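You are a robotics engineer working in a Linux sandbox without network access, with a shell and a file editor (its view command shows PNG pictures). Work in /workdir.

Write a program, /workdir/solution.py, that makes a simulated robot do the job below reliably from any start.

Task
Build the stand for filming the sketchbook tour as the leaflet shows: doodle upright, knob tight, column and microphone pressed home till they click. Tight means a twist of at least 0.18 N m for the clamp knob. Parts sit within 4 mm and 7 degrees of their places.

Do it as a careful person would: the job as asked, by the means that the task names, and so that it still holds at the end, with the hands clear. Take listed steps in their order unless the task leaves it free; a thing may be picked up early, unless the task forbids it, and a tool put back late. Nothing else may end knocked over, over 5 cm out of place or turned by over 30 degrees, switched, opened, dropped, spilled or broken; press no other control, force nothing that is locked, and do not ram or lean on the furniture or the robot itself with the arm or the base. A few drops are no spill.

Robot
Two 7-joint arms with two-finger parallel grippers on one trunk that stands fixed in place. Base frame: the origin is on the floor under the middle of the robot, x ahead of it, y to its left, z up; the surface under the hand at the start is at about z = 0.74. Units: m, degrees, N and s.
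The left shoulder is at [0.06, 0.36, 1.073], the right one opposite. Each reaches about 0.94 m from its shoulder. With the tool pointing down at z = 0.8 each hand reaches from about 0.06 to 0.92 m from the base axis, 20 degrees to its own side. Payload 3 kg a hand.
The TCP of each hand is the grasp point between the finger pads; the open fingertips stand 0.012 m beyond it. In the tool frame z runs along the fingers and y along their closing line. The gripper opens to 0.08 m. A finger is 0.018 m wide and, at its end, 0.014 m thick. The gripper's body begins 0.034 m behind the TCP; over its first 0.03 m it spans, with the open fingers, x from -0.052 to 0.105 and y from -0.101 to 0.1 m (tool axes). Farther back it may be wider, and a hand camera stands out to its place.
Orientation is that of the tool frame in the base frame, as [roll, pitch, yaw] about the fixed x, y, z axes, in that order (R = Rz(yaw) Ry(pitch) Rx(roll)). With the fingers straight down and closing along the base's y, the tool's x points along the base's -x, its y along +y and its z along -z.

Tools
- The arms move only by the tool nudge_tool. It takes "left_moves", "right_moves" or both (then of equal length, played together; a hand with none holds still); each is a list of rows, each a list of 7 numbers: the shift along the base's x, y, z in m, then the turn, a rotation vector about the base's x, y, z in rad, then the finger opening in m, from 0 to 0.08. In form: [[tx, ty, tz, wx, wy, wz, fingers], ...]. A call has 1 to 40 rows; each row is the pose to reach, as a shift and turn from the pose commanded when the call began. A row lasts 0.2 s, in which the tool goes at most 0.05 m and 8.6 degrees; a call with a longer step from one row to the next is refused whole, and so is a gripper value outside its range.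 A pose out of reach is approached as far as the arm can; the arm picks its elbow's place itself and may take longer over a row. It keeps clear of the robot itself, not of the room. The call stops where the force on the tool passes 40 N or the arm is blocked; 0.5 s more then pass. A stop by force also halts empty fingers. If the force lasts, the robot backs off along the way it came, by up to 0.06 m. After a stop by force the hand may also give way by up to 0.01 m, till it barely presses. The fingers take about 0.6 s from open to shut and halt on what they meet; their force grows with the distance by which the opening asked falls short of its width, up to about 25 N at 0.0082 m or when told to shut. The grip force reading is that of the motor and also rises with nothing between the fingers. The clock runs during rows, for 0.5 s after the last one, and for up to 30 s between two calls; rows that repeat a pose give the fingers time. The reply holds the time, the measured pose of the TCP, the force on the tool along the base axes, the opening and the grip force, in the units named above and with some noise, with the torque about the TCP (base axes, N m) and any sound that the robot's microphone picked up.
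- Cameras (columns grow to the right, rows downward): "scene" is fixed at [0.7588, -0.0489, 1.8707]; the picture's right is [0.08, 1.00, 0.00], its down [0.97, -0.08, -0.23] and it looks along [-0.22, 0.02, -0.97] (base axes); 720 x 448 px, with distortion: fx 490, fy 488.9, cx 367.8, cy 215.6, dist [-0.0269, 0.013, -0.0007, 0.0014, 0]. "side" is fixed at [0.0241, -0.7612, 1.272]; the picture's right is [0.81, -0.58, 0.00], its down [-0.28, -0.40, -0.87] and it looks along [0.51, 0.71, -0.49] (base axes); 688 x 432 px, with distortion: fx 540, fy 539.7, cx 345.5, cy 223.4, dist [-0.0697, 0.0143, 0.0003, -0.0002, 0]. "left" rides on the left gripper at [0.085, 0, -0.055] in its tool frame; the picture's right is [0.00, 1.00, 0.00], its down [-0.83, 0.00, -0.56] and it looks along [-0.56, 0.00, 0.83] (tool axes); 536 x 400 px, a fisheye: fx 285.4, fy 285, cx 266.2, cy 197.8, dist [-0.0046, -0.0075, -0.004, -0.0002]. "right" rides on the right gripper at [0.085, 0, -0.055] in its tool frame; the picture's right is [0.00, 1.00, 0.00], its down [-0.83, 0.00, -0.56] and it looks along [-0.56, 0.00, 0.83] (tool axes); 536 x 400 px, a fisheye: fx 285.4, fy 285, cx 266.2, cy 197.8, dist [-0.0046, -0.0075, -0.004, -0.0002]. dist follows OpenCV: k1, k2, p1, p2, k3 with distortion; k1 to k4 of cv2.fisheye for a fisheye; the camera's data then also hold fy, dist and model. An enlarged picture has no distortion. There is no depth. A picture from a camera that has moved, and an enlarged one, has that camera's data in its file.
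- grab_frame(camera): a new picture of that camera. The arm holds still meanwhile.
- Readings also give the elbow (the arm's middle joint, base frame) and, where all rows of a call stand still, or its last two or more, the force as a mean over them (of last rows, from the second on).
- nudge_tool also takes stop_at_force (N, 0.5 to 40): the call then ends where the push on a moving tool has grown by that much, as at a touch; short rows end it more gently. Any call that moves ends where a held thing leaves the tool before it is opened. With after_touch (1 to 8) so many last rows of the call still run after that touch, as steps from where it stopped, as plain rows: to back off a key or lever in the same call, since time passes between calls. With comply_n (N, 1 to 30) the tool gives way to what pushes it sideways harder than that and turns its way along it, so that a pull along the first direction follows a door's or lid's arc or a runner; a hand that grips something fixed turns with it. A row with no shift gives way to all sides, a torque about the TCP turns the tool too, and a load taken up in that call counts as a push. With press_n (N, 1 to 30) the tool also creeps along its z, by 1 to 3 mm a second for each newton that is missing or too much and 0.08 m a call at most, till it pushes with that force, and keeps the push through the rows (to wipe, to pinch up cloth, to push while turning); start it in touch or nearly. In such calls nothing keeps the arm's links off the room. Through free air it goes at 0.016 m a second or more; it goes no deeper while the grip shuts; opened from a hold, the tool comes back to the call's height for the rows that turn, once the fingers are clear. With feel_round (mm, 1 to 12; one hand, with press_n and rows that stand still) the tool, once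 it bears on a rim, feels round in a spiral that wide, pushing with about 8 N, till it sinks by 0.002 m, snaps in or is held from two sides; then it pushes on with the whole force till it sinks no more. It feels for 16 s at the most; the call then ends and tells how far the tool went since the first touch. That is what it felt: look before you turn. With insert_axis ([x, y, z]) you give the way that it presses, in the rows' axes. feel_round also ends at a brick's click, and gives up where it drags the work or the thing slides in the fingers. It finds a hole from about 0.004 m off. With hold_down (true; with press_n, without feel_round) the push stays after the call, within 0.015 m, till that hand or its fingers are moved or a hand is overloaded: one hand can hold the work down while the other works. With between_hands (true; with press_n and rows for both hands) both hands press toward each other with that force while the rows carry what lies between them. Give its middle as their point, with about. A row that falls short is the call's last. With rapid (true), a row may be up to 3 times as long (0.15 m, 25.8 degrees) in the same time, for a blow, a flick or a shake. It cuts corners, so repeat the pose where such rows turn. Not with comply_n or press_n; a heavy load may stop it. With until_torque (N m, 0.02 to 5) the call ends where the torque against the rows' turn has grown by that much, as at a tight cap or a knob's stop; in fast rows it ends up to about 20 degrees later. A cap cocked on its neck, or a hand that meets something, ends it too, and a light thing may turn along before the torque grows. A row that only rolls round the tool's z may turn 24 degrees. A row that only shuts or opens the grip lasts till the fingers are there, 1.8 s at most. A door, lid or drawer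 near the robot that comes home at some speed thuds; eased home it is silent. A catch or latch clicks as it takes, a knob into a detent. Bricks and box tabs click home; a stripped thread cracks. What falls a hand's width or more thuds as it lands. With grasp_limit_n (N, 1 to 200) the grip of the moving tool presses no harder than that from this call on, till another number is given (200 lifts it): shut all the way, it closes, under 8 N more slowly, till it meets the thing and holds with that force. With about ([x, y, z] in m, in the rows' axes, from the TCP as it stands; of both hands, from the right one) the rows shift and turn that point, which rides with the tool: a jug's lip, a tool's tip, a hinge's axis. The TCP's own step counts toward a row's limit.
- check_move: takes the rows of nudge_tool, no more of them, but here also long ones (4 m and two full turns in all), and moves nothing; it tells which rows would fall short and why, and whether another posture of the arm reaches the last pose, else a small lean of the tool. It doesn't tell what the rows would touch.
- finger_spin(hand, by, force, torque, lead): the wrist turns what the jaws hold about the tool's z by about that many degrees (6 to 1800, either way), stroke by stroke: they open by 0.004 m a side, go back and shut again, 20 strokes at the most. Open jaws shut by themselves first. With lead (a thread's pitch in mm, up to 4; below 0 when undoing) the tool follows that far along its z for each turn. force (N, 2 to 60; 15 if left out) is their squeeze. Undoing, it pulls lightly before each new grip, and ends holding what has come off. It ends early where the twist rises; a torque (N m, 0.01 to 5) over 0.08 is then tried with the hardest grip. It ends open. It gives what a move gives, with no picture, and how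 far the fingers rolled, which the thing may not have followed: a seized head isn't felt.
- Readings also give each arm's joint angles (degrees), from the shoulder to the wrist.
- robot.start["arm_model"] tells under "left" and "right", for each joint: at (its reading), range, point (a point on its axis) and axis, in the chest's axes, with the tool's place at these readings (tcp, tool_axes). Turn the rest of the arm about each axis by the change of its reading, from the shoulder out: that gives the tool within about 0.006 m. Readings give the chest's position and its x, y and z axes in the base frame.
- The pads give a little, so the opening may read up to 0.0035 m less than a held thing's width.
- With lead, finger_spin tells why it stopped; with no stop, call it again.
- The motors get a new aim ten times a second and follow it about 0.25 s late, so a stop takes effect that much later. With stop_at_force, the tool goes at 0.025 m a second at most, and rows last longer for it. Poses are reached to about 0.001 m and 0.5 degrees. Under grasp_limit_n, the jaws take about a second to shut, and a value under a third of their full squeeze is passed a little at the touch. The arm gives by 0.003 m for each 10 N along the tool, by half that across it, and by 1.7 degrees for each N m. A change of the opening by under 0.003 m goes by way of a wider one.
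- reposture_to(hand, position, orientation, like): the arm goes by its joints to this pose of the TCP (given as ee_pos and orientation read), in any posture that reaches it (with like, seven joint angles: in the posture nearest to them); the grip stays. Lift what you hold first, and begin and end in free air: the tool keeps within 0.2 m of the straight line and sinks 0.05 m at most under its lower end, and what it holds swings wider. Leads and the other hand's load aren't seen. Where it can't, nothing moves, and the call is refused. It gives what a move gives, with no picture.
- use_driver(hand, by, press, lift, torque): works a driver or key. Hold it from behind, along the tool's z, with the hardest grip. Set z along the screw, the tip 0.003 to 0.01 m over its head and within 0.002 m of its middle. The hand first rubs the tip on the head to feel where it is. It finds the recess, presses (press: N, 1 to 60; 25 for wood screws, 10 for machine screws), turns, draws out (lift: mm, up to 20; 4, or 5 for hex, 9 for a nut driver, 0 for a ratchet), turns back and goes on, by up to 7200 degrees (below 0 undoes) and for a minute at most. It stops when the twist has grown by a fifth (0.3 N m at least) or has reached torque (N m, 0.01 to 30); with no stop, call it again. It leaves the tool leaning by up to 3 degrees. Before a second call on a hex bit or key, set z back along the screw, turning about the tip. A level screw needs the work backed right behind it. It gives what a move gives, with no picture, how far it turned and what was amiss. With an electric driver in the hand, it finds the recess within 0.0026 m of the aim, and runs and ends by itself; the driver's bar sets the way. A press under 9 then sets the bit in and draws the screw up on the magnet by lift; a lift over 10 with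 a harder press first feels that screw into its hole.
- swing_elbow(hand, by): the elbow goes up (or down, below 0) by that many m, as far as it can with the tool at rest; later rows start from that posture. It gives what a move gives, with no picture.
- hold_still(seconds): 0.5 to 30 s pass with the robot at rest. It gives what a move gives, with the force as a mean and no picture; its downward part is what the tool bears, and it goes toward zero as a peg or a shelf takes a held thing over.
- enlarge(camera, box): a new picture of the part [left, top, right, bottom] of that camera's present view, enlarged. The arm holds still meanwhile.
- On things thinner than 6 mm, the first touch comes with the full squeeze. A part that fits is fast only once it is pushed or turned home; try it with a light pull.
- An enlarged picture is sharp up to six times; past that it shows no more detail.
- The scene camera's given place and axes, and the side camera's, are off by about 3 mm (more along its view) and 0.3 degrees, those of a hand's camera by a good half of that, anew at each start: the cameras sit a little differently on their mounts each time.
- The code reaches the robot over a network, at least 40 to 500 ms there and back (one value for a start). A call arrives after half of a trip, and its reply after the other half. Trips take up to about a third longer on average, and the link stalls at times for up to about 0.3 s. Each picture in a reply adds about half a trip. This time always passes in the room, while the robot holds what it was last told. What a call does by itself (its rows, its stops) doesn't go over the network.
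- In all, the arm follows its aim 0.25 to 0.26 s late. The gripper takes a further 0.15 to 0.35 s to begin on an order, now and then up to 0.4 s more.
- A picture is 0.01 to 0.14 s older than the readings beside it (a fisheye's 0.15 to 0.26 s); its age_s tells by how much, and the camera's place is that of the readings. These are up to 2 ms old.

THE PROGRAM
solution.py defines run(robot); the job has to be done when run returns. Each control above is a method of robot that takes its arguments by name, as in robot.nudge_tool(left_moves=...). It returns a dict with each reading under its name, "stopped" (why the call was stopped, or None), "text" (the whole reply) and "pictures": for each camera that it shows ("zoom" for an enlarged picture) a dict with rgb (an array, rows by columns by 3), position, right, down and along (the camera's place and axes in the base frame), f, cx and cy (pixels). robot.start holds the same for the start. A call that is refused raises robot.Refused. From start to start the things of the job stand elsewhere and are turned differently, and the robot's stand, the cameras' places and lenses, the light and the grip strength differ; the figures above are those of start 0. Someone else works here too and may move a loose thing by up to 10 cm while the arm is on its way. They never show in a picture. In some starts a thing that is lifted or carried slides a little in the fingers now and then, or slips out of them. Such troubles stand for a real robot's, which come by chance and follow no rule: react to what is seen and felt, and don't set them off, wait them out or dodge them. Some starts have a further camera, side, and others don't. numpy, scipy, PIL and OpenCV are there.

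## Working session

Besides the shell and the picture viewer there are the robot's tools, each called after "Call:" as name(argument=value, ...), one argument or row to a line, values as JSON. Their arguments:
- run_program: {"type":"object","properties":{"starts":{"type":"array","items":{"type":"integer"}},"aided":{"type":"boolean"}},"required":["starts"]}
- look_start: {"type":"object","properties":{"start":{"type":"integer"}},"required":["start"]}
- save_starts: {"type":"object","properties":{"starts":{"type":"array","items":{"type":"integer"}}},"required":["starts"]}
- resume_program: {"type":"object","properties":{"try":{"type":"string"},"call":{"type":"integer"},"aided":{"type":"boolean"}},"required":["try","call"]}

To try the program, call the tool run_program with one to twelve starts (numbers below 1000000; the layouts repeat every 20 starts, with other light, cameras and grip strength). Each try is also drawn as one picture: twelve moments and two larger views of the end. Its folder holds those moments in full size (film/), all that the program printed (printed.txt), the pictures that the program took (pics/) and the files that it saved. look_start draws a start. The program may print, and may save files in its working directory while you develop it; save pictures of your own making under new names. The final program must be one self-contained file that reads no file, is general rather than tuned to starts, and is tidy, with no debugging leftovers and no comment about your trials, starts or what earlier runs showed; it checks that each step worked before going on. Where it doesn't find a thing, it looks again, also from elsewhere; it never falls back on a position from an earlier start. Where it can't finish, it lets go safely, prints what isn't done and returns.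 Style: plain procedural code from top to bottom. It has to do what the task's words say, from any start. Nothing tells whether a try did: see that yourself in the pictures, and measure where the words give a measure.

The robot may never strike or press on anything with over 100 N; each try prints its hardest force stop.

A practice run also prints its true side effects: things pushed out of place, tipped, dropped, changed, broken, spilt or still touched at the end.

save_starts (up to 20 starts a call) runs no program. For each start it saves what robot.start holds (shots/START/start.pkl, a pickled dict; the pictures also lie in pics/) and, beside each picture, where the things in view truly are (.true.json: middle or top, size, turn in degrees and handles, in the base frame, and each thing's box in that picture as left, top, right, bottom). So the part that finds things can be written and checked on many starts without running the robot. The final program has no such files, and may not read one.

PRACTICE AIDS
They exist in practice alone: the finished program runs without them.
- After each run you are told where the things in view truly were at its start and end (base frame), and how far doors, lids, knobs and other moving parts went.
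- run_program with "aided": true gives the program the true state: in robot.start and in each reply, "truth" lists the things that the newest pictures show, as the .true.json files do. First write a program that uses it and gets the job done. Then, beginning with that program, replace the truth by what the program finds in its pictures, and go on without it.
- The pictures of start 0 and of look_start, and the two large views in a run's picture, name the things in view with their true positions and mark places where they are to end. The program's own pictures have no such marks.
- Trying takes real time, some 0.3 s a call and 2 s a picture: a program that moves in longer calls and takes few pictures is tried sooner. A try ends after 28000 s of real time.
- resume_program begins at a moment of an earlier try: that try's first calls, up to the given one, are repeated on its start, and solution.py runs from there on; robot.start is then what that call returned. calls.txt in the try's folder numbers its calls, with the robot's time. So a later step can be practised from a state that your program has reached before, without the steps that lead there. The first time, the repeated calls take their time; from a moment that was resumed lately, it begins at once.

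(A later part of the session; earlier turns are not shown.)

```bash
cd /workdir && cat dev/p2_see.py dev/p3_robot.py
```

```text
# ---------------------------------------------------------------- seeing a known shape

def make_view(picture, camera, gain=(1.0, 1.0, 1.0)):
    """An enlarged picture with its camera's pose, in colours freed of the camera's cast."""
    T = np.eye(4)
    axes = np.array([picture['right'], picture['down'], picture['along']]).T
    T[:3, :3] = Rotation.from_matrix(axes).as_matrix()
    T[:3, 3] = picture['position']
    rgb = picture['rgb'].astype(np.float32) * np.float32(gain)
    return dict(T=T, f=picture['f'], centre=np.array([picture['cx'], picture['cy']]), rgb=rgb,
                leeway=1.0 if camera == 'scene' else 2.5, blockers=[], slopes={})


def project(view, points):
    local = (np.asarray(points) - view['T'][:3, 3]) @ view['T'][:3, :3]
    return view['centre'] + view['f'] * local[..., :2] / np.maximum(local[..., 2:], 1e-3)


def sample(image, pixels):
    grid = np.ascontiguousarray(pixels.reshape(len(pixels), -1, 2), np.float32)
    out = cv2.remap(image, grid, None, cv2.INTER_LINEAR, borderMode=cv2.BORDER_REPLICATE)
    return out.reshape(pixels.shape[:-1] + image.shape[2:])


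def in_picture(view, pixels, margin=3):
    height, width = view['rgb'].shape[:2]
    return ((pixels > margin) & (pixels < np.array([width, height]) - 1 - margin)).all(-1)


def hidden(model, eye, points):
    """Which points lie behind a face of the model, seen from the eye; all in the model's frame."""
    faces = model['faces'] - eye
    reach = np.einsum('ij,ij->i', faces[:, 0], model['normals'])
    faces, normals, reach = faces[reach < 0], model['normals'][reach < 0], reach[reach < 0]
    rays = points - eye
    covered = rays @ normals.T < reach - 0.05 * MM
    for k in range(4):
        covered &= rays @ np.cross(faces[:, k], faces[:, (k + 1) % 4]).T <= 1e-14
    return covered.any(1)


def unblocked(view, model, T, points):
    """Which points (in the model's frame) the view shows."""
    eye = view['T'][:3, 3]
    world = carry(T, points)
    seen = in_picture(view, project(view, world)) & ~hidden(model, carry(inverse(T), eye), points)
    sight = unit(carry(T, model['middle']) - eye)
    cone = model['radius'] / np.linalg.norm(carry(T, model['middle']) - eye)
    for other, place in view['blockers']:
        way = carry(place, other['middle']) - eye
        in_line = np.linalg.norm(np.cross(way, sight)) < other['radius'] + 1.3 * cone * np.linalg.norm(way)
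        if other is not model and in_line and seen.any():
            back = inverse(place)
            seen[seen] = ~hidden(other, carry(back, eye), carry(back, world[seen]))
    return seen


def visible_edges(view, model, T):
    """Indices of the edge points that the view shows, and whether each lies on an outline."""
    eye = carry(inverse(T), view['T'][:3, 3])
    facing = np.einsum('ijk,ik->ij', model['normals'][model['sides']], unit(eye - model['points']))
    outline = (facing.max(1) > 0) & (facing.min(1) <= 0)
    index = np.flatnonzero(outline | (model['crease'] & (facing.min(1) > 0.08)))
    index = index[unblocked(view, model, T, model['points'][index])]
    return index, outline[index]


def edge_pixels(view, model, T, index):
    """Pixel, unit normal and share of the picture (pixels of length) of edge points."""
    pixels = project(view, carry(T, model['points'][index]))
    run = project(view, carry(T, model['points'][index] + model['tangents'][index])) - pixels
    return pixels, unit(run[:, ::-1] * [1, -1]), np.linalg.norm(run, axis=1)


def polarity(view, model, T, index, pixels, normals):
    """+1 where an outline has to grow brighter along its normal, -1 where darker, 0 where either may be."""
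    faces = model['sides'][index]
    outward = model['normals'][faces].sum(1)
    outward = project(view, carry(T, model['points'][index] + MM * outward)) - pixels
    shade = np.select([model['colours'][faces[:, 0]] == colour for colour in SHADES], list(SHADES.values()))
    return -shade * np.sign(np.einsum('ij,ij->i', outward, normals))


def slopes(view, blur):
    """Gradients of the picture, on a scale on which dark and bright things show edges alike."""
    if blur not in view['slopes']:
        level = cv2.GaussianBlur(np.log(view['rgb'] + 30), (0, 0), blur)
        view['slopes'][blur] = [cv2.Sobel(level, -1, *way, scale=blur * 2.5 / 8) for way in ((1, 0), (0, 1))]
    return view['slopes'][blur]


def nearest_edges(view, pixels, normals, reach, signs):
    """Offset (pixels) and strength of the best edge of the picture along each normal."""
    blur = 1.1 if reach < 8 else 1.8
    steps = np.arange(-np.ceil(reach) - 1, np.ceil(reach) + 2)
    line = pixels[:, None] + steps[:, None] * normals[:, None]
    gx, gy = (sample(image, line) for image in slopes(view, blur))
    nx, ny = normals[:, None, :1], normals[:, None, 1:]
    across = gx * nx + gy * ny
    profile = np.linalg.norm(across, axis=2) * (across.sum(2) * signs[:, None] >= 0)
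    askew = np.linalg.norm(gx * ny - gy * nx, axis=2)
    before, here, after = profile[:, :-2], profile[:, 1:-1], profile[:, 2:]
    strength = np.maximum(here - 1.5 * askew[:, 1:-1], 0) * (here >= before) * (here > after)
    best = np.argmax(np.sqrt(strength) * np.exp(-(steps[1:-1] / reach) ** 2), axis=1)
    before, here, after, strength = (a[np.arange(len(best)), best] for a in (before, here, after, strength))
    fine = 0.5 * (after - before) / np.maximum(2 * here - before - after, 1e-6)
    return steps[best + 1] + np.clip(fine, -0.5, 0.5), strength


def edge_equations(view, model, T, reach, about):
    """Linear equations (rows, offsets in m, weights) for the small move of T that puts its edges on the picture's."""
    index, outline = visible_edges(view, model, T)
    if len(index) < 4:
        return np.zeros((0, 6)), np.zeros(0), np.zeros(0), index
    world = carry(T, model['points'][index])
    axes, eye = view['T'][:3, :3], view['T'][:3, 3]
    pixels, normals, share = edge_pixels(view, model, T, index)
    scale = view['f'] / ((world - eye) @ axes[:, 2])
    signs = outline * polarity(view, model, T, index, pixels, normals)
    offset, strength = nearest_edges(view, pixels, normals, max(2.5, reach * np.median(scale)), signs)
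    lean = np.einsum('ij,ij->i', normals, pixels - view['centre']) / view['f']
    push = np.column_stack([normals, -lean]) @ axes.T
    weight = strength ** 2 / (strength ** 2 + 0.12 ** 2) * np.minimum(share / scale / (1.5 * MM), 2)
    return np.column_stack([push, np.cross(world - about, push)]), offset / scale, weight, index


def stitch(tiles):
    """One picture from enlarged pictures of a fixed camera."""
    f = min(tile['f'] for tile in tiles)
    spans = np.array([[(np.array(corner) - [tile['cx'], tile['cy']]) * f / tile['f']
                       for corner in ([0, 0], tile['rgb'].shape[1::-1])] for tile in tiles])
    centre = -spans[:, 0].min(0)
    size = tuple(int(n) for n in spans[:, 1].max(0) + centre)
    rgb = np.zeros((size[1], size[0], 3), np.uint8)
    for tile, span in zip(tiles, spans):
        warp = np.column_stack([np.eye(2) * f / tile['f'], span[0] + centre])
        covered = cv2.warpAffine(np.full(tile['rgb'].shape[:2], 255, np.uint8), warp, size) == 255
        rgb[covered] = cv2.warpAffine(tile['rgb'], warp, size)[covered]
    return dict(tiles[0], rgb=rgb, f=f, cx=centre[0], cy=centre[1])


def floor_plan(view, low, high, z, cell):
    """The picture as it falls on a level plane (rows along x, columns along y), and where it has data."""
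    xs, ys = (np.arange(low[k], high[k], cell) for k in (0, 1))
    grid = np.stack([*np.meshgrid(xs, ys, indexing='ij'), np.full((len(xs), len(ys)), z)], -1)
    pixels = project(view, grid)
    spread = np.median(np.linalg.norm(np.diff(pixels[::8, ::8], axis=0), axis=2)) / 8
    rgb = cv2.GaussianBlur(view['rgb'], (0, 0), 0.4 * spread) if spread > 1.5 else view['rgb']
    return sample(rgb, pixels), in_picture(view, pixels), grid


def tones(rgb):
    level = np.log(rgb + 15)
    return np.stack([level[..., 0] - level[..., 1], level[..., 2] - level[..., 1], level.mean(-1)], -1)


def likeness(tone, colour, leeway=1.0):
    """How well tones fit a named colour, from 0 to 1."""
    low, high = np.array(COLOURS[colour], np.float32).T
    softness = np.float32([0.03, 0.03, 0.15]) + np.float32([0.1, 0.1, 0]) * np.minimum(abs(low), abs(high))
    beyond = np.maximum(np.maximum(low - tone, tone - high), 0) / (leeway * softness)
    return np.exp(-0.5 * (beyond ** 2).sum(-1))


def table_gain(view, table_z):
    """Factors for red, green and blue that give the bare table top its usual colour."""
    rgb, shown, _ = floor_plan(view, (0.42, -0.75), (1.0, 0.35), table_z, 6 * MM)
    tone = tones(rgb[shown])
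    centre = np.array([0, -0.08, np.median(tone[:, 2])])
    for width in (0.12, 0.08, 0.05, 0.04, 0.04):
        weight = np.exp(-0.5 * (((tone - centre) / [width, 1.3 * width, 0.35]) ** 2).sum(1)) + 1e-12
        centre = weight @ tone / weight.sum()
    return TABLE_COLOUR / (weight @ rgb[shown] / weight.sum())


def visible_skin(view, model, T):
    """Points on the faces that the view shows (base frame), their colours and their shares of the picture."""
    eye = carry(inverse(T), view['T'][:3, 3])
    facing = np.einsum('ij,ij->i', model['normals'][model['skin_face']], unit(eye - model['skin']))
    index = np.flatnonzero(facing > 0.15)
    index = index[::1 + len(index) // 600]
    index = index[unblocked(view, model, T, model['skin'][index])]
    return carry(T, model['skin'][index]), model['colours'][model['skin_face'][index]], facing[index]


def agreement(views, model, T, slack=0.6 * MM):
    """How well the views bear out this pose, from 0 to 1: by its colours, and by its edges in all directions."""
    edge_sum = edge_total = colour_sum = colour_total = 0.0
    for view in views:
        index, outline = visible_edges(view, model, T)
        points, colours, shares = visible_skin(view, model, T)
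        if len(index) < 8 or len(points) < 4:
            continue
        pixels, normals, share = edge_pixels(view, model, T, index)
        scale = view['f'] / ((carry(T, model['middle']) - view['T'][:3, 3]) @ view['T'][:3, 2])
        tolerance = max(1.2, slack * scale)
        signs = outline * polarity(view, model, T, index, pixels, normals)
        offset, strength = nearest_edges(view, pixels, normals, 2 * tolerance, signs)
        weight = share / scale * np.where(outline, 1, 0.5)
        support = strength ** 2 / (strength ** 2 + 0.07 ** 2) * np.exp(-0.5 * (offset / tolerance) ** 2)
        found, wanted = (np.linalg.det((normals.T * w) @ normals) for w in (weight * support, weight))
        edge_sum += weight.sum() * np.sqrt(max(found, 0) / (wanted + 1e-3 * weight.sum() ** 2))
        edge_total += weight.sum()
        tone = tones(sample(view['rgb'], project(view, points)))
        for colour in set(colours):
            mine = colours == colour
            weight = shares[mine] / np.sqrt(shares[mine].sum())
            colour_sum += weight @ likeness(tone[mine], colour, view['leeway'])
            colour_total += weight.sum()
    return edge_sum / edge_total * colour_sum / colour_total if edge_total else 0.0


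def fit(views, model, start, spread, reaches=(5, 4, 3, 2, 1.5, 1, 0.7, 0.5), axes=np.eye(3)):
    """The pose near start whose edges fit the views.

    spread is how far it may be from start (three mm, three degrees) along and about the axes."""
    about = carry(start, model['middle'])
    frame = np.kron(np.eye(2), axes)
    stiffness = frame @ np.diag((MM / (np.array(spread) * ([MM] * 3 + [np.pi / 180] * 3))) ** 2) @ frame.T
    T = start
    for reach in reaches:
        middle = carry(T, model['middle'])
        matrix = stiffness.copy()
        target = stiffness @ np.concatenate([about - middle, turn_between(T, start)])
        for view in views:
            rows, offsets, weight, _ = edge_equations(view, model, T, reach * MM, middle)
            weight = weight / (1 + (offsets / (0.4 * reach * MM)) ** 2)
            matrix += rows.T @ (rows * weight[:, None])
            target += rows.T @ (weight * offsets)
        T = nudged(T, np.linalg.solve(matrix, target), middle)
    return T


def fit_with_camera(views, model, start, spread, reaches=(12, 12, 9, 9, 6, 6, 4, 4, 4, 3, 3, 2, 2, 1.5, 1, 1, 0.7)):
    """The pose of a thing together with the error in the mount of the camera that took the views."""
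    spread = np.concatenate([spread, (0.6, 0.6, 1.0, 0.06, 0.06, 0.04)]) * np.tile([MM] * 3 + [np.pi / 180] * 3, 2)
    stiffness = np.diag((MM / spread) ** 2)
    T, mount = start, np.eye(4)
    for reach in reaches:
        about = T[:3, 3]
        matrix = stiffness.copy()
        target = stiffness @ np.concatenate([start[:3, 3] - about, turn_between(T, start),
                                             -mount[:3, 3], turn_between(mount, np.eye(4))])
        for view in views:
            camera = view['T'] @ mount
            rows, offsets, weight, index = edge_equations(dict(view, T=camera), model, T, reach * MM, about)
            weight = weight / (1 + (offsets / (0.4 * reach * MM)) ** 2)
            arms = carry(T, model['points'][index[:len(rows)]]) - camera[:3, 3]
            rows = np.column_stack([rows, -rows[:, :3] @ camera[:3, :3], np.cross(rows[:, :3], arms) @ camera[:3, :3]])
            matrix += rows.T @ (rows * weight[:, None])
            target += rows.T @ (weight * offsets)
        step = np.linalg.solve(matrix, target)
        T, mount = nudged(T, step[:6], about), mount @ pose(step[6:9], np.degrees(step[9:]))
    return T, mount


def resting(name, turn, place=(0, 0, 0)):
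    """Pose of a thing that is turned so and lies on a level surface with its middle over a place."""
    T = pose(turn=turn)
    model = MODELS[name]
    middle = carry(T, model['middle'])
    return shifted(T, np.array(place) - [middle[0], middle[1], carry(T, model['faces'])[..., 2].min()])


def search(view, name, lies, low, high, z, keep=4):
    """The likeliest poses of a thing in a part of the table, found by trying every place and turn.

    lies are the ways in which it may lie, as (turn, yaws)."""
    model = SKETCHES[name]
    cell = max(2 * MM, model['radius'] / 40)
    eye = view['T'][:3, 3]
    height = max(carry(resting(name, turn), model['middle'])[2] for turn, _ in lies)
    level = z + min(height, 20 * MM)
    rim = int((1.2 * model['radius'] + 30 * MM) / cell)
    rgb, shown, grid = floor_plan(view, np.array(low) - rim * cell, np.array(high) + rim * cell, level, cell / 2)
    gx, gy = slopes(dict(rgb=rgb, slopes={}), 1.0)[::-1]
    layers = {}
    for k in range(8):
        c, s = np.cos(k * np.pi / 8), np.sin(k * np.pi / 8)
        strength = np.maximum(np.linalg.norm(c * gx + s * gy, axis=2) - np.linalg.norm(s * gx - c * gy, axis=2), 0)
        response = cv2.dilate(np.float32(shown * strength ** 2 / (strength ** 2 + 0.1 ** 2)), np.ones((3, 3)))
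        layers[k] = np.ascontiguousarray(cv2.GaussianBlur(response, (0, 0), 1.2)[::2, ::2])
    tone = tones(rgb[::2, ::2])
< truncated lines 286-322 >
...* angles - np.angle(lengths @ np.exp(2j * angles))) > 0
                    shares = shares / np.sqrt([shares[colours == colour].sum() for colour in colours])
                    score = average(points, colours, shares)
                    for some in (lengthwise, ~lengthwise):
                        score *= np.sqrt(average(edge[some], bins[some], lengths[some]))
                    for _ in range(2):
                        i, j = np.unravel_index(np.argmax(score), score.shape)
                        found.append((score[i, j], shifted(T, grid[top + i, left + j] - anchor)))
                        score[max(0, i - 8):i + 9, max(0, j - 8):j + 9] = 0
    chosen = []
    for score, T in sorted(found, key=lambda entry: -entry[0]):
        if len(chosen) < keep and score > 0.02 and not any(alike(name, T, other, 10 * MM, 25) for other in chosen):
            chosen.append(T)
    return chosen


def twins(name, T):
    """The poses in which a thing looks as it does in T."""
    turns = [pose(turn=(0, 0, yaw)) for yaw in range(0, 360, PERIOD[name] or 15)]
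    if name in ('battery', 'long spacer', 'short spacer'):
        over = pose(2 * MODELS[name]['middle'] * UP, (180, 0, 0))
        turns += [over @ turn for turn in turns]
    return [T @ turn for turn in turns]


def nearest_twin(name, T, like):
    return min(twins(name, T), key=lambda twin: -np.trace(twin[:3, :3].T @ like[:3, :3]))


def misfit(name, T, like):
    """Distance (m) and angle (degrees) between two poses of a thing, leaving out turns that change nothing."""
    T, middle = nearest_twin(name, T, like), MODELS[name]['middle']
    angle = degrees_between(T, like) if PERIOD[name] > 40 else np.degrees(np.arccos(min(1, T[:3, 2] @ like[:3, 2])))
    return np.linalg.norm(carry(T, middle) - carry(like, middle)), angle


def alike(name, T, like, shift, angle):
    apart, turned_by = misfit(name, T, like)
    return apart < shift and turned_by < angle


def ways_to_lie(name, fallen=False):
    """How a thing lies when it is laid out, or else may lie after a fall, as (turn, yaws)."""
    step = np.clip(0.25 / MODELS[name]['radius'], 3, 10)
    if name not in TUMBLES:
        return [((0, 0, 0), np.arange(-24, 25, step))]
    upright = [] if name == 'column' else [((0, 0, 0), np.arange(0, PERIOD[name] or 1, step))]
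    return upright + [(turn, np.arange(0, 360, step)) for turn in TUMBLES[name] if fallen or not upright]


def sightings(view, name, lies, low, high, z, keep=4):
    """Fitted (score, pose) of a thing in one view, the best first."""
    model = MODELS[name]
    found = []
    for T in search(view, name, lies, low, high, z, keep):
        wide = max(1, model['radius'] / 0.1)
        T = fit([view], model, T, (20, 20, 1.5, 1, 1, 20), np.array([4, 3, 3, 2, 2]) * wide)
        found.append((agreement([view], model, T, wide * MM), T))
    return sorted(found, key=lambda entry: -entry[0])


# ---------------------------------------------------------------- the arms

HANDS = {'left': 1, 'right': -1}
DOWN = np.diag([-1.0, 1.0, -1.0, 1.0])
WIDE = 0.08
HOVER = 0.075


class Setback(Exception):
    """A step did not work out and has to be taken up again."""


def call(job, control, **arguments):
    try:
        reply = getattr(job.robot, control)(**arguments)
    except job.robot.Refused as refusal:
        raise Setback('the robot refused a call: %s' % refusal)
    job.readings.update(reply)
    job.sounds += ' %s' % reply.get('heard', '')
    return reply


def tool(job, hand):
    T = np.eye(4)
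    T[:3, :3] = Rotation.from_euler('xyz', job.readings[hand + '_orientation'], degrees=True).as_matrix()
    T[:3, 3] = job.readings[hand + '_ee_pos']
    return T


def tool_pose(place, yaw, lean=(0, 0)):
    """The tool pointing down, turned by a yaw and then leant by a level rotation vector (degrees)."""
    return pose(place, (lean[0], lean[1], 0)) @ pose(turn=(0, 0, yaw)) @ DOWN


def lean_of(T):
    return np.degrees(np.arccos(np.clip(-T[2, 2], -1, 1)))


def heading(hand, T):
    return np.degrees(np.arctan2(T[1, 3] - 0.36 * HANDS[hand], T[0, 3] - 0.06))


def unfold(hand, T):
    """Place, yaw and lean of a tool pose as six numbers, the yaw counted within the wrist's range."""
    lean = unit(np.cross(T[:3, 2], UP)) * lean_of(T)
    upright = pose(turn=-lean) @ T @ DOWN
    middle = heading(hand, T) - 45 * HANDS[hand]
    yaw = middle + (np.degrees(np.arctan2(upright[1, 0], upright[0, 0])) - middle + 180) % 360 - 180
    return np.array([*T[:3, 3], yaw, *lean[:2]])


def backed(T, by):
    return shifted(T, -by * T[:3, 2])


def joint_frames(arm, angles):
    """Points and axes of the joints and the pose of the tool at these joint angles (rad), in the base frame."""
    T, points, axes = arm['chest'], [], []
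    for point, axis, turn in zip(arm['point'], arm['axis'], angles - arm['at']):
        points.append(T[:3, :3] @ point + T[:3, 3])
        axes.append(T[:3, :3] @ axis)
        hinge = np.eye(4)
        hinge[:3, :3] = cv2.Rodrigues(axis * turn)[0]
        hinge[:3, 3] = point - hinge[:3, :3] @ point
        T = T @ hinge
    return np.array(points), np.array(axes), T @ arm['tool']


def posture(job, hand, T):
    """Joint angles (rad) with the elbow up that reach a tool pose, or None."""
    arm = job.arms[hand]
    easy = np.radians([-HANDS[hand] * heading(hand, T), 20, 0, 100, 0, 60,
                       HANDS[hand] * (unfold(hand, T)[3] - heading(hand, T))])
    angles = easy
    for count in range(45):
        points, axes, now = joint_frames(arm, angles)
        error = np.concatenate([T[:3, 3] - now[:3, 3], 0.3 * turn_between(now, T)])
        if count > 6 and np.linalg.norm(error) < 0.5 * MM:
            return angles
        slope = np.vstack([np.cross(axes, now[:3, 3] - points).T, 0.3 * axes.T])
        pull = (easy - angles) * [0.1, 0, 0.2, 0, 0.1, 0, 0] * (count < 6)
        step = pull + slope.T @ np.linalg.solve(slope @ slope.T + 1e-4 * np.eye(6), error - slope @ pull)
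        angles = np.clip(angles + step / max(1, abs(step).max() / 0.5), *arm['limits'])
    return None


def read_arm(start, hand):
    model = start['arm_model'][hand]
    chest, end = pose(start['chest position']), pose(model['tcp'])
    chest[:3, :3], end[:3, :3] = np.transpose(start['chest axes']), np.transpose(model['tool_axes'])
    limits = np.array(model['range']).T + [[8], [-8]]
    limits[0, 3] = 34
    return dict(chest=chest, tool=end, point=np.array(model['point']), axis=unit(np.array(model['axis'])),
                at=np.radians(model['at']), limits=np.radians(limits))


def between(hand, start, end, step, turn):
    """Tool poses from start to end, at most a step (m) and a turn (degrees) apart."""
    a, b = unfold(hand, start), unfold(hand, end)
    count = max(distance(start, end) / step, (abs(b[3] - a[3]) + 0.7 * np.linalg.norm(b[4:] - a[4:])) / turn,
                np.linalg.norm(b[4:] - a[4:]) / turn)
    return [tool_pose(c[:3], c[3], c[4:]) for c in np.linspace(a, b, int(count) + 2)[1:]]


def rows_through(job, hand, poses):
    now, last, rows = tool(job, hand), np.zeros(3), []
    for T in poses:
        turn = turn_between(now, T)
        last = turn - 2 * np.pi * unit(turn) if np.linalg.norm(turn - last) > np.pi else turn
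        rows.append([*map(float, T[:3, 3] - now[:3, 3]), *map(float, last), float(job.opening[hand])])
    return rows


def check_held(job):
    """Notes it if the held part has left the fingers."""
    held = job.held
    if held and job.readings[held.hand + '_opening'] < held.width - 7 * MM:
        job.held = None
        job.last_seen[held.name] = carry(tool(job, held.hand) @ held.grip, MODELS[held.name]['middle'])
        raise Setback('the %s slipped out of the fingers' % held.name)


def play(job, hand, poses, **options):
    """Takes the tool through poses, one for each row. Tells why it was stopped, if it was."""
    while poses:
        now = tool(job, hand)
        count = next((k for k, T in enumerate(poses) if k == 40 or degrees_between(now, T) > 165), len(poses))
        reply = call(job, 'nudge_tool', **{hand + '_moves': rows_through(job, hand, poses[:count])}, **options)
        check_held(job)
        if reply['stopped']:
            return reply['stopped']
        poses = poses[count:]
    return None


def arrived(job, hand, end, shift, angle):
    return distance(tool(job, hand), end) < shift and degrees_between(tool(job, hand), end) < angle


def move(job, hand, *ends):
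    """Moves through free air by way of some poses."""
    for way in (ends, ends[-1:]):
        poses = [tool(job, hand)]
        for end in way:
            poses += between(hand, poses[-1], end, 0.03 if job.held else 0.04, 7)
        stopped = play(job, hand, poses[1:] + poses[-1:] * 2)
        if stopped:
            raise Setback('the %s arm was stopped: %s' % (hand, stopped))
        if arrived(job, hand, ends[-1], 6 * MM, 2):
            return
    raise Setback('the %s arm fell short' % hand)


def feel(job, hand, end, force=6, step=4 * MM):
    """Moves finely until the tool is at a pose or touches something. Tells whether it touched."""
    poses = between(hand, tool(job, hand), end, step, 2)
    return play(job, hand, poses + poses[-1:], stop_at_force=force, comply_n=30) is not None


def settle(job, hand, end):
    """Goes to a pose close by as exactly as the arm can."""
    for _ in range(3):
        if feel(job, hand, end):
            raise Setback('the %s hand met something' % hand)
        if arrived(job, hand, end, 0.6 * MM, 0.5):
            break


def set_fingers(job, hand, opening):
    job.opening[hand] = opening
    call(job, 'nudge_tool', **{hand + '_moves': rows_through(job, hand, [tool(job, hand)] * 3)})


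# ---------------------------------------------------------------- keeping clear

def gripper_boxes(opening):
    """Middles and half sizes of boxes round the gripper, in the tool frame; those behind the fingers with room to spare."""
    half = opening / MM / 2
    spans = [(-25, 25, -105, 105, -50, -31), (-33, 33, -105, 105, -112, -50), (-55, -25, -19, 19, -85, -39),
             (72, 113, -19, 19, -86, -44), (52, 75, -10, 10, -92, -62), (30, 52, -10, 10, -102, -72),
             (-48, 48, -48, 48, -175, -105), (-92, -45, -36, 36, -160, -108)]
    for x, inner, outer, low, high in [(8.8, 0, 14.5, -5, 12.3), (10, 4, 20, -14, -5), (10.5, 7, 26, -34, -14)]:
        spans += [(-x, x, half + inner, half + outer, low, high), (-x, x, -half - outer, -half - inner, low, high)]
    spans = np.array(spans).reshape(-1, 3, 2) * MM
    return spans.mean(2), (spans[..., 1] - spans[..., 0]) / 2


def box_gap(job, T, middles, halves, points, table=True, far=25 * MM):
    """The least gap between boxes that ride on a pose and the table or some points, up to a far one."""
    centres, extents = carry(T, middles), halves @ abs(T[:3, :3]).T
    low, high = (centres - extents).min(0), (centres + extents).max(0)
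    gap = min(far, low[2] - job.table) if table else far
    near = points[points[:, 2] > low[2] - far]
    near = carry(inverse(T), near[((near > low - far) & (near < high + far)).all(1)]).T
    if near.size:
        x, y, z = (abs(near[k] - middles[:, k, None]) - halves[:, k, None] for k in range(3))
        gap = min(gap, np.maximum(np.maximum(x, y), z).min())
    return gap


def hand_gap(job, T, opening, points):
    return box_gap(job, T, *gripper_boxes(opening), points)


def part_gap(job, name, T, points):
    return box_gap(job, T, MODELS[name]['middle'][None], MODELS[name]['half'][None], points)


def arm_fits(job, hand, T, points):
    """Whether the arm reaches a tool pose with its wrist and forearm clear."""
    angles = posture(job, hand, T)
    if angles is None:
        return False
    joints = joint_frames(job.arms[hand], angles)[0]
    spine = np.concatenate([np.linspace(joints[3], joints[5], 7), np.linspace(joints[5], backed(T, 0.207)[:3, 3], 3)])
    near = points[points[:, 2] > spine[:, 2].min() - 0.075]
    return spine[:, 2].min() > job.table + 0.08 and np.linalg.norm(near[:, None] - spine, axis=2).min(initial=1) > 0.075


def obstacles(job, without=()):
    clouds = [carry(T, MODELS[name]['shell']) for name, T in job.where.items() if name not in without]
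    return np.concatenate(clouds + [job.clutter])


def way_gap(job, T, opening, points):
    gap = hand_gap(job, T, opening, points)
    return min(gap, part_gap(job, job.held.name, T @ job.held.grip, points)) if job.held else gap


def routes(hand, start, end):
    """Ways from one tool pose to another, from straight to high and drawn in."""
    yield [end]
    for pull in (0, 0.06, 0.14, 0.3):
        for rise in (0, 0.04, 0.08, 0.13, 0.2):
            height = max(start[2, 3], end[2, 3]) + rise
            inward = [(0.42, 0.3 * HANDS[hand]) - T[:2, 3] for T in (start, end)]
            yield [shifted(T, (*unit(way) * min(pull, np.linalg.norm(way)), height - T[2, 3]))
                   for T, way in zip((start, end), inward)] + [end]


def travel(job, hand, end):
    """Takes the hand, with what it holds, to a pose by a way that is clear and in reach."""
    for other in HANDS:
        if other != hand:
            park(job, other)
    job.parked.discard(hand)
    go_round(job, hand, end)


def go_round(job, hand, end):
    start, points = tool(job, hand), obstacles(job)
    opening = max(job.opening[hand], job.readings[hand + '_opening'])
    gaps = [way_gap(job, T, opening, points) - MM for T in (start, end)]
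    clear = []
    for route in routes(hand, start, end):
        poses = [T for a, b in zip([start] + route, route) for T in between(hand, a, b, 0.02, 10)]
        needs = [min(20 * MM, *(gap + 0.25 * distance(T, stop) for gap, stop in zip(gaps, (start, end))))
                 for T in poses]
        if all(way_gap(job, T, opening, points) >= need for T, need in zip(poses, needs)):
            if all(arm_fits(job, hand, T, points) for T in poses[3::4]):
                clear.append(route)
                if in_reach(job, hand, poses):
                    return move(job, hand, *route)
                if len(clear) == 3:
                    break
    if not clear:
        raise Setback('there is no clear way for the %s arm' % hand)
    reset_posture(job, hand, end)
    move(job, hand, end)


def in_reach(job, hand, poses):
    poses = poses[::-1 - len(poses) // 20][::-1]
    reply = call(job, 'check_move', **{hand + '_moves': rows_through(job, hand, poses)})
    return 'fall short' not in reply['text']


def reset_posture(job, hand, end):
    """Goes to a pose by the joints, with the elbow up."""
    orientation = Rotation.from_matrix(end[:3, :3]).as_euler('xyz', degrees=True)
    call(job, 'reposture_to', hand=hand, position=end[:3, 3].tolist(), orientation=orientation.tolist(),
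         like=np.degrees(posture(job, hand, end)).tolist())
    check_held(job)


def park(job, hand):
    if hand not in job.parked:
        go_round(job, hand, tool_pose((0.27, 0.62 * HANDS[hand], 1.1), 30 * HANDS[hand]))
        job.parked.add(hand)
```

```bash
cd /workdir && cat dev/p4_find.py
```

```text
# ---------------------------------------------------------------- finding things

CAMERA = pose((0.085, 0, -0.055)) @ pose(turn=(0, -34.16, 0)) @ pose(turn=(0, 0, 90))
BASE_BLUE = np.array([94.0, 125.0, 136.0])
TABLE_AREA = (0.24, -0.72), (0.98, 0.56)
PARTS = ['battery', 'rest', 'book', 'column', 'long spacer', 'ring light', 'short spacer', 'arm', 'knob',
         'microphone', 'camera']
SURE = 0.35
FINE = (3, 2, 1.5, 1, 0.7, 0.5, 0.5)
RAISED = {'book': 11 * MM, 'column': 7 * MM}
DULL = ('rest', 'ring light', 'arm', 'column', 'long spacer')
AROUND = np.vstack([np.eye(3), -np.eye(3)])


def middle_of(name, T):
    return carry(T, MODELS[name]['middle'])


def outline_points(name, T, margin=0.0):
    points = carry(T, MODELS[name]['shell'][::20])
    return points + margin * unit(points - points.mean(0))


def level_at(job, points):
    """Height of the surface under some points."""
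    level = np.full(np.shape(points)[:-1], job.table)
    for name, top in [('left board', 6), ('right board', 6), ('base', 14.3)]:
        if name in job.where:
            inside = (abs(carry(inverse(job.where[name]), points)[..., :2]) < MODELS[name]['half'][:2]).all(-1)
            level = np.where(inside, job.table + top * MM, level)
    return level


def blockers(job):
    found = [(MODELS[name], T) for name, T in job.where.items() if 'board' not in name]
    if job.held:
        found.append((MODELS[job.held.name], tool(job, job.held.hand) @ job.held.grip))
    return found


def hand_view(job, hand, points):
    """An enlarged picture of some points from a hand's camera."""
    lens = job.robot.start['pictures'][hand]
    height, width = lens['rgb'].shape[:2]
    local = carry(inverse(tool(job, hand) @ CAMERA), points)
    angle = np.minimum(np.arctan2(np.linalg.norm(local[:, :2], axis=1), local[:, 2]), 0.8)
    pixels = [lens['cx'], lens['cy']] + lens['f'] * angle[:, None] * unit(local[:, :2])
    half = np.clip(np.ptp(pixels, axis=0).max() / 2 + 14, 50, 170)
    middle = np.clip((pixels.min(0) + pixels.max(0)) / 2, half, [width - 1 - half, height - 1 - half])
    picture = call(job, 'enlarge', camera=hand, box=[int(n) for n in (*(middle - half), *(middle + half))])
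    view = make_view(picture['pictures']['zoom'], hand, job.gain[hand])
    view['T'] = view['T'] @ job.mount[hand]
    view['blockers'] = blockers(job) + [(gripper_model(job.readings[hand + '_opening']), tool(job, hand))]
    return view


def scene_view(job):
    """The whole picture of the scene camera, put together from enlarged parts, with both hands out of the way."""
    for hand in HANDS:
        park(job, hand)
    height, width = job.robot.start['pictures']['scene']['rgb'].shape[:2]
    tiles = []
    for row in range(3):
        for column in range(3):
            left, top = column * (width - 12) // 3, row * (height - 8) // 3
            box = [left, top, left + (width - 12) // 3 + 12, top + (height - 8) // 3 + 8]
            tiles.append(call(job, 'enlarge', camera='scene', box=box)['pictures']['zoom'])
    picture = stitch(tiles)
    view = make_view(picture, 'scene', table_gain(make_view(picture, 'scene'), job.table))
    view['T'] = view['T'] @ job.mount['scene']
    view['blockers'] = [(MODELS[name], job.where[name]) for name in job.fitted[1:]]
    return view


def aim(point, reach, yaw, pitch):
    """The tool pose whose camera looks at a point from so far; at pitch -34 it looks straight down."""
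    T = pose(turn=(0, 0, yaw)) @ pose(turn=(0, -pitch, 0)) @ DOWN
    return shifted(T, point - carry(T @ CAMERA, (0, 0, reach)))


def view_from(job, hand, poses, points):
    """A view of some points from the first of the tool poses that is clear and in reach, or None."""
    things = obstacles(job)
    for T in poses:
        if hand_gap(job, T, WIDE, things) > 20 * MM and arm_fits(job, hand, T, things):
            job.opening[hand] = WIDE
            travel(job, hand, T)
            return hand_view(job, hand, points)
    return None


def views_round(job, hand, points, reach, sides):
    """Views of some points from several sides (yaw, pitch), as far as the arm gets there."""
    side, middle = HANDS[hand], (points.min(0) + points.max(0)) / 2
    for yaw, pitch in sides:
        poses = [aim(middle, reach + further, side * yaw * share, pitch + more)
                 for more in (0, 10, 20) for share in (1, 0.6) for further in (0, 0.04, 0.1)]
        view = view_from(job, hand, poses, points)
        if view:
            yield view


def calibrate(job, hand):
    """Learns from views of the base how a hand's camera sits on its mount and how it tints."""
    model, base = MODELS['base'], job.where['base']
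    views = list(views_round(job, hand, outline_points('base', base), 0.24, [(30, -30), (-60, -10), (0, 5), (65, -12)]))
    if len(views) > 2:
        skin, colours, _ = visible_skin(views[0], model, base)
        gain = BASE_BLUE / np.median(sample(views[0]['rgb'], project(views[0], skin[colours == 'blue'])), axis=0)
        views = [dict(view, rgb=view['rgb'] * np.float32(gain), slopes={}) for view in views]
        T, mount = fit_with_camera(views, model, base, (20, 20, 10, 0.01, 0.01, 5))
        scores = [agreement([dict(view, T=view['T'] @ mount)], model, T) for view in views]
        if min(scores) > SURE and np.mean(scores) > 0.55:
            job.where['base'], job.table = T, T[2, 3]
            job.mount[hand], job.gain[hand] = job.mount[hand] @ mount, job.gain[hand] * gain
            return
    raise Setback('the %s camera does not make out the base' % hand)


def blanked(job, view, name):
    """The view with the known things painted out that might be taken for a part."""
    rgb = view['rgb'].copy()
    for other, T in job.where.items():
        if other != name and 'board' not in other and (name in DULL or other == 'leaflet' and name in PARTS):
            faces = MODELS[other]['faces']
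            faces = carry(T, faces[faces[..., 2].max(1) > 15 * MM] if other == 'base' else faces)
            for quad in project(view, faces[carry(inverse(view['T']), faces)[..., 2].max(1) > 0.02]):
                cv2.fillConvexPoly(rgb, np.int32(quad), (0, 0, 255))
    return dict(view, rgb=rgb, slopes={}, blockers=[])


def find_clutter(job, view):
    """Points round any large coloured heap, such as a cloth, that belongs to no known thing."""
    rgb, shown, grid = floor_plan(view, (0.2, -0.95), (1.1, 0.7), job.table + 0.03, 5 * MM)
    heap = np.uint8(shown & (likeness(tones(rgb) * [1, 1, 0] + [0, 0, 4.5], 'yellow') > 0.2))
    heap = cv2.morphologyEx(cv2.morphologyEx(heap, cv2.MORPH_CLOSE, np.ones((3, 3))), cv2.MORPH_OPEN, np.ones((9, 9)))
    depth = cv2.distanceTransform(heap, cv2.DIST_L2, 3) * 5 * MM
    job.clutter = grid[depth > 0] + np.minimum(2.5 * depth[depth > 0], 0.085)[:, None] * UP


def spot(job, view, name, area=TABLE_AREA, least=0.2, fallen=False):
    """Looks for a thing in the scene camera's view and notes where it seems to be. Tells how well it was seen."""
    level = job.table + (2 * MM + RAISED.get(name, 0) if name in PARTS else 0)
    for score, T in sightings(blanked(job, view, name), name, ways_to_lie(name, fallen), *area, level, 7)[:1]:
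        if score > least:
            job.where[name] = T if name in PARTS else levelled(T)
            return score
    return 0


def survey(job):
    """Finds the base, calibrates the cameras on it, and finds everything else in the scene camera's picture."""
    view = scene_view(job)
    if not spot(job, view, 'base', least=0.1):
        raise Setback('the base is not to be seen')
    seen = job.where['base']
    x, y = seen[:2, 3]
    areas = {'leaflet': ((x + 0.17, y - 0.3), (x + 0.45, y + 0.3)),
             'left board': ((x - 0.2, y + 0.2), (x + 0.2, y + 0.45)),
             'right board': ((x - 0.2, y - 0.45), (x + 0.2, y - 0.2))}
    find_clutter(job, view)
    spot(job, view, 'leaflet', areas['leaflet'], 0)
    for hand in HANDS:
        calibrate(job, hand)
    seen = fit([view], MODELS['base'], seen, (20, 20, 1, 0.02, 0.02, 1), (3, 3, 2, 2, 1.5, 1.5))
    correction = inverse(view['T']) @ job.where['base'] @ inverse(seen) @ view['T']
    job.mount['scene'], view['T'] = job.mount['scene'] @ correction, view['T'] @ correction
    for name, area in areas.items():
        spot(job, view, name, area, 0)
    unsure = [name for name in [name for name in PARTS if name not in DULL] + list(DULL) if spot(job, view, name) < 0.46]
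    for name in unsure:
        find_again(job, name)
    feet = [carry(T, MODELS[name]['shell']) for name, T in job.where.items() if name != 'leaflet']
    job.table_top = cv2.convexHull(np.float32(np.concatenate(feet)[:, :2]))


def move_stand(job, T):
    """Notes that the base, with all that is on it, stands in another pose."""
    change = T @ inverse(job.where['base'])
    for name in job.fitted:
        job.where[name] = change @ job.where[name]


def measure_stand(job, hand):
    """Measures where the base stands, from two sides."""
    base = job.where['base']
    views = list(views_round(job, hand, outline_points('base', base), 0.24, [(45, -15), (-45, -15)]))
    if views:
        score, T = best_fit(views, 'base', [base], (8, 8, 0.1, 0.02, 0.02, 4))
        if score > SURE + 0.1:
            return move_stand(job, T)
    raise Setback('the base is not where it was')


def take_stock(job):
    """Looks from above for things that are no longer where they were."""
    view = scene_view(job)
    find_clutter(job, view)
    base = job.where['base']
    score = agreement([view], MODELS['base'], base, 1.5 * MM)
    if score < 0.4 and spot(job, view, 'base', (base[:2, 3] - 0.13, base[:2, 3] + 0.13), score + 0.1):
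        found, job.where['base'] = job.where['base'], base
        move_stand(job, found)
    for name in PARTS:
        if name not in job.fitted:
            score = 0
            if name in job.where:
                score = best_fit([view], name, [job.where[name]], (2, 2, 1, 1, 1, 2), (2, 1.5))[0]
            if score < SURE:
                spot(job, view, name, least=max(0.2, score + 0.15), fallen=True)


def best_fit(views, name, starts, spread, reaches=(8, 6, 5, 4, 3, 2, 1.5, 1, 0.7, 0.5), axes=np.eye(3)):
    """Score and pose of the best fit from several starts."""
    if name == 'knob':
        starts = [start @ pose(turn=(0, 0, yaw)) for start in starts for yaw in (0, 13, -13)]
    fits = [fit(views, MODELS[name], start, spread, reaches, axes) for start in starts]
    return max(((agreement(views, MODELS[name], T), T) for T in fits), key=lambda entry: entry[0])


def jostled(name, T, steps, axes=np.eye(3)):
    """T after each of some shifts and turns (three mm, three degrees) along and about the axes."""
    about = middle_of(name, T)
    return [nudged(T, np.concatenate([axes @ step[:3] * MM, axes @ np.radians(step[3:])]), about) for step in steps]


def doodle_upright(views, T):
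    """The book's pose, or that half a turn on: the one with the blue sky toward +x and the sand toward -x."""
    sky = np.array([(x, y, 6.5) for x in np.linspace(12, 19, 6) for y in np.linspace(-26, 26, 20)]) * MM
    blueness = 0
    for view in views:
        tone = [tones(sample(view['rgb'], project(view, carry(T, sky * [side, 1, 1])))) for side in (1, -1)]
        blueness += np.median(tone[0][:, 1] - tone[0][:, 0]) - np.median(tone[1][:, 1] - tone[1][:, 0])
    return T if blueness > 0 else T @ pose(turn=(0, 0, 180))


def accept(job, views, name, T):
    """Notes a part's pose if it is possible, enough of it is in sight and every view bears it out. Tells whether it is so."""
    model = MODELS[name]
    points = model['skin'][::5]
    in_sight = max(unblocked(view, model, T, points).mean() for view in views)
    sunk = job.table - carry(T, points)[:, 2].min()
    if in_sight < 0.12 or sunk > 7 * MM or min(agreement([view], model, T) for view in views) < SURE:
        return False
    job.where[name] = doodle_upright(views, T) if name == 'book' else T
    return True


def recognise(job, views, name):
    """Fits a part that lies about where it is thought to be. Tells whether it is there."""
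    T, spread = job.where[name], (10, 10, 5, 8, 8, 20)
    best = best_fit(views, name, jostled(name, T, [(0, 0, dz, 0, 0, 0) for dz in (0, -4, 5, 11)]), spread)
    if best[0] < 0.65:
        tilts = [(0, 0, 6, a, b, 0) for a, b in [(14, 0), (-14, 0), (0, 14), (0, -14)]]
        starts = [start for T in (T, best[1]) for start in jostled(name, T, tilts, T[:3, :3])]
        best = max(best, best_fit(views, name, starts, spread), key=lambda entry: entry[0])
    return accept(job, views, name, best[1])


def nearer_hand(place):
    return 'left' if place[1] > 0 else 'right'


def look_round(job, name, place):
    """Searches for a part round a place with a hand's camera. Tells whether it was found."""
    place = np.array([*place[:2], level_at(job, place)])
    for hand in sorted(HANDS, key=lambda hand: -HANDS[hand] * place[1]):
        views, found = [], []
        for view in views_round(job, hand, place + 0.13 * AROUND * [1, 1, 0], 0.2, [(0, -25), (-60, 0), (60, 0)]):
            views.append(view)
            if len(views) == 1:
                found = sightings(blanked(job, view, name), name, ways_to_lie(name, True),
                                  place[:2] - 0.11, place[:2] + 0.11, place[2], 8)
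                found = [T for score, T in found if score > 0.2]
                if not found:
                    return False
                continue
            starts = [start for T in found for start in jostled(name, T, [(0, 0, dz, 0, 0, 0) for dz in (0, 9)])]
            if accept(job, [views[0], view], name, best_fit([views[0], view], name, starts, (10, 10, 8, 12, 12, 20))[1]):
                return True
        if views:
            return False
    return False


def find_again(job, name):
    """Searches for a part where it seems to be, where it was lost, and then all over the table."""
    places = [job.last_seen[name]] if name in job.last_seen else []
    if name in job.where:
        places.insert(0, middle_of(name, job.where[name]))
        hand, points = nearer_hand(places[0]), outline_points(name, job.where[name], 20 * MM)
        views = list(views_round(job, hand, points, 0.17, [(-50, 0), (50, 0)]))
        if len(views) > 1 and recognise(job, views, name):
            return
    grid = [np.array([x, y, job.table]) for x in (0.38, 0.56, 0.74) for y in np.arange(-0.62, 0.5, 0.18)]
    first = places[-1] if places else job.where['base'][:3, 3]
    for place in places + sorted(grid, key=lambda place: np.linalg.norm(place[:2] - first[:2])):
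        if look_round(job, name, place):
            return
    raise Setback('the %s is nowhere to be seen' % name)


def refresh_neighbours(job, view, name):
    """Refits the things round a part, so that the fingers can be kept off them."""
    middle = middle_of(name, job.where[name])
    for other, T in job.where.items():
        near = np.linalg.norm(outline_points(other, T) - middle, axis=1).min() < MODELS[name]['radius'] + 0.05
        if near and other != name and other not in job.fitted:
            spread = (4, 4, 0.1, 0.05, 0.05, 2) if other not in PARTS else (4, 4, 3, 2, 2, 8)
            score, found = best_fit([view], other, [T], spread)
            if score > SURE and alike(other, found, T, 20 * MM, 15):
                job.where[other] = found


def measure_grip(job, spread):
    """A view of the held part, and the score and pose of a fit that stays close to how it is thought to sit."""
    held = job.held
    now = tool(job, held.hand)
    view = hand_view(job, held.hand, outline_points(held.name, now @ held.grip, 6 * MM))
    return view, *best_fit([view], held.name, [now @ held.grip], spread, FINE, now[:3, :3])


def check_grip(job):
    """Measures how the held part sits in the fingers. One view says little about depth, so it takes much to show a slide."""
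    held = job.held
    now = tool(job, held.hand)
    view, score, found = measure_grip(job, (0.3, 0.5, 0.3, 0.3, 1, 0.3))
    fall = np.degrees(np.arctan2(-now[2, 0], -now[2, 2]))
    axes = (now @ pose(turn=(0, fall, 0)))[:3, :3]
    for gain, slides, spread in [(0.05, [(0, 0), (0, 5)], (0.3, 0.5, 4, 0.4, 5, 0.4)),
                                 (0.12, [(0, 0), (6, 0), (-6, 0), (0, 10)], (3, 0.5, 3, 0.4, 5, 0.4))]:
        if score < 0.78 - gain:
            starts = [now @ pose((0, 0, 0), (0, fall, 0)) @ pose((x * MM, 0, z * MM), (0, turn - fall, 0)) @ held.grip
                      for x, z in slides for turn in (0, 12, -12)]
            slid_score, slid = best_fit([view], held.name, starts, spread, axes=axes)
            if slid_score > score + gain:
                score, found = slid_score, slid
    if score < SURE:
        raise Setback('the %s is not to be made out in the fingers' % held.name)
    held.grip = inverse(now) @ found
```

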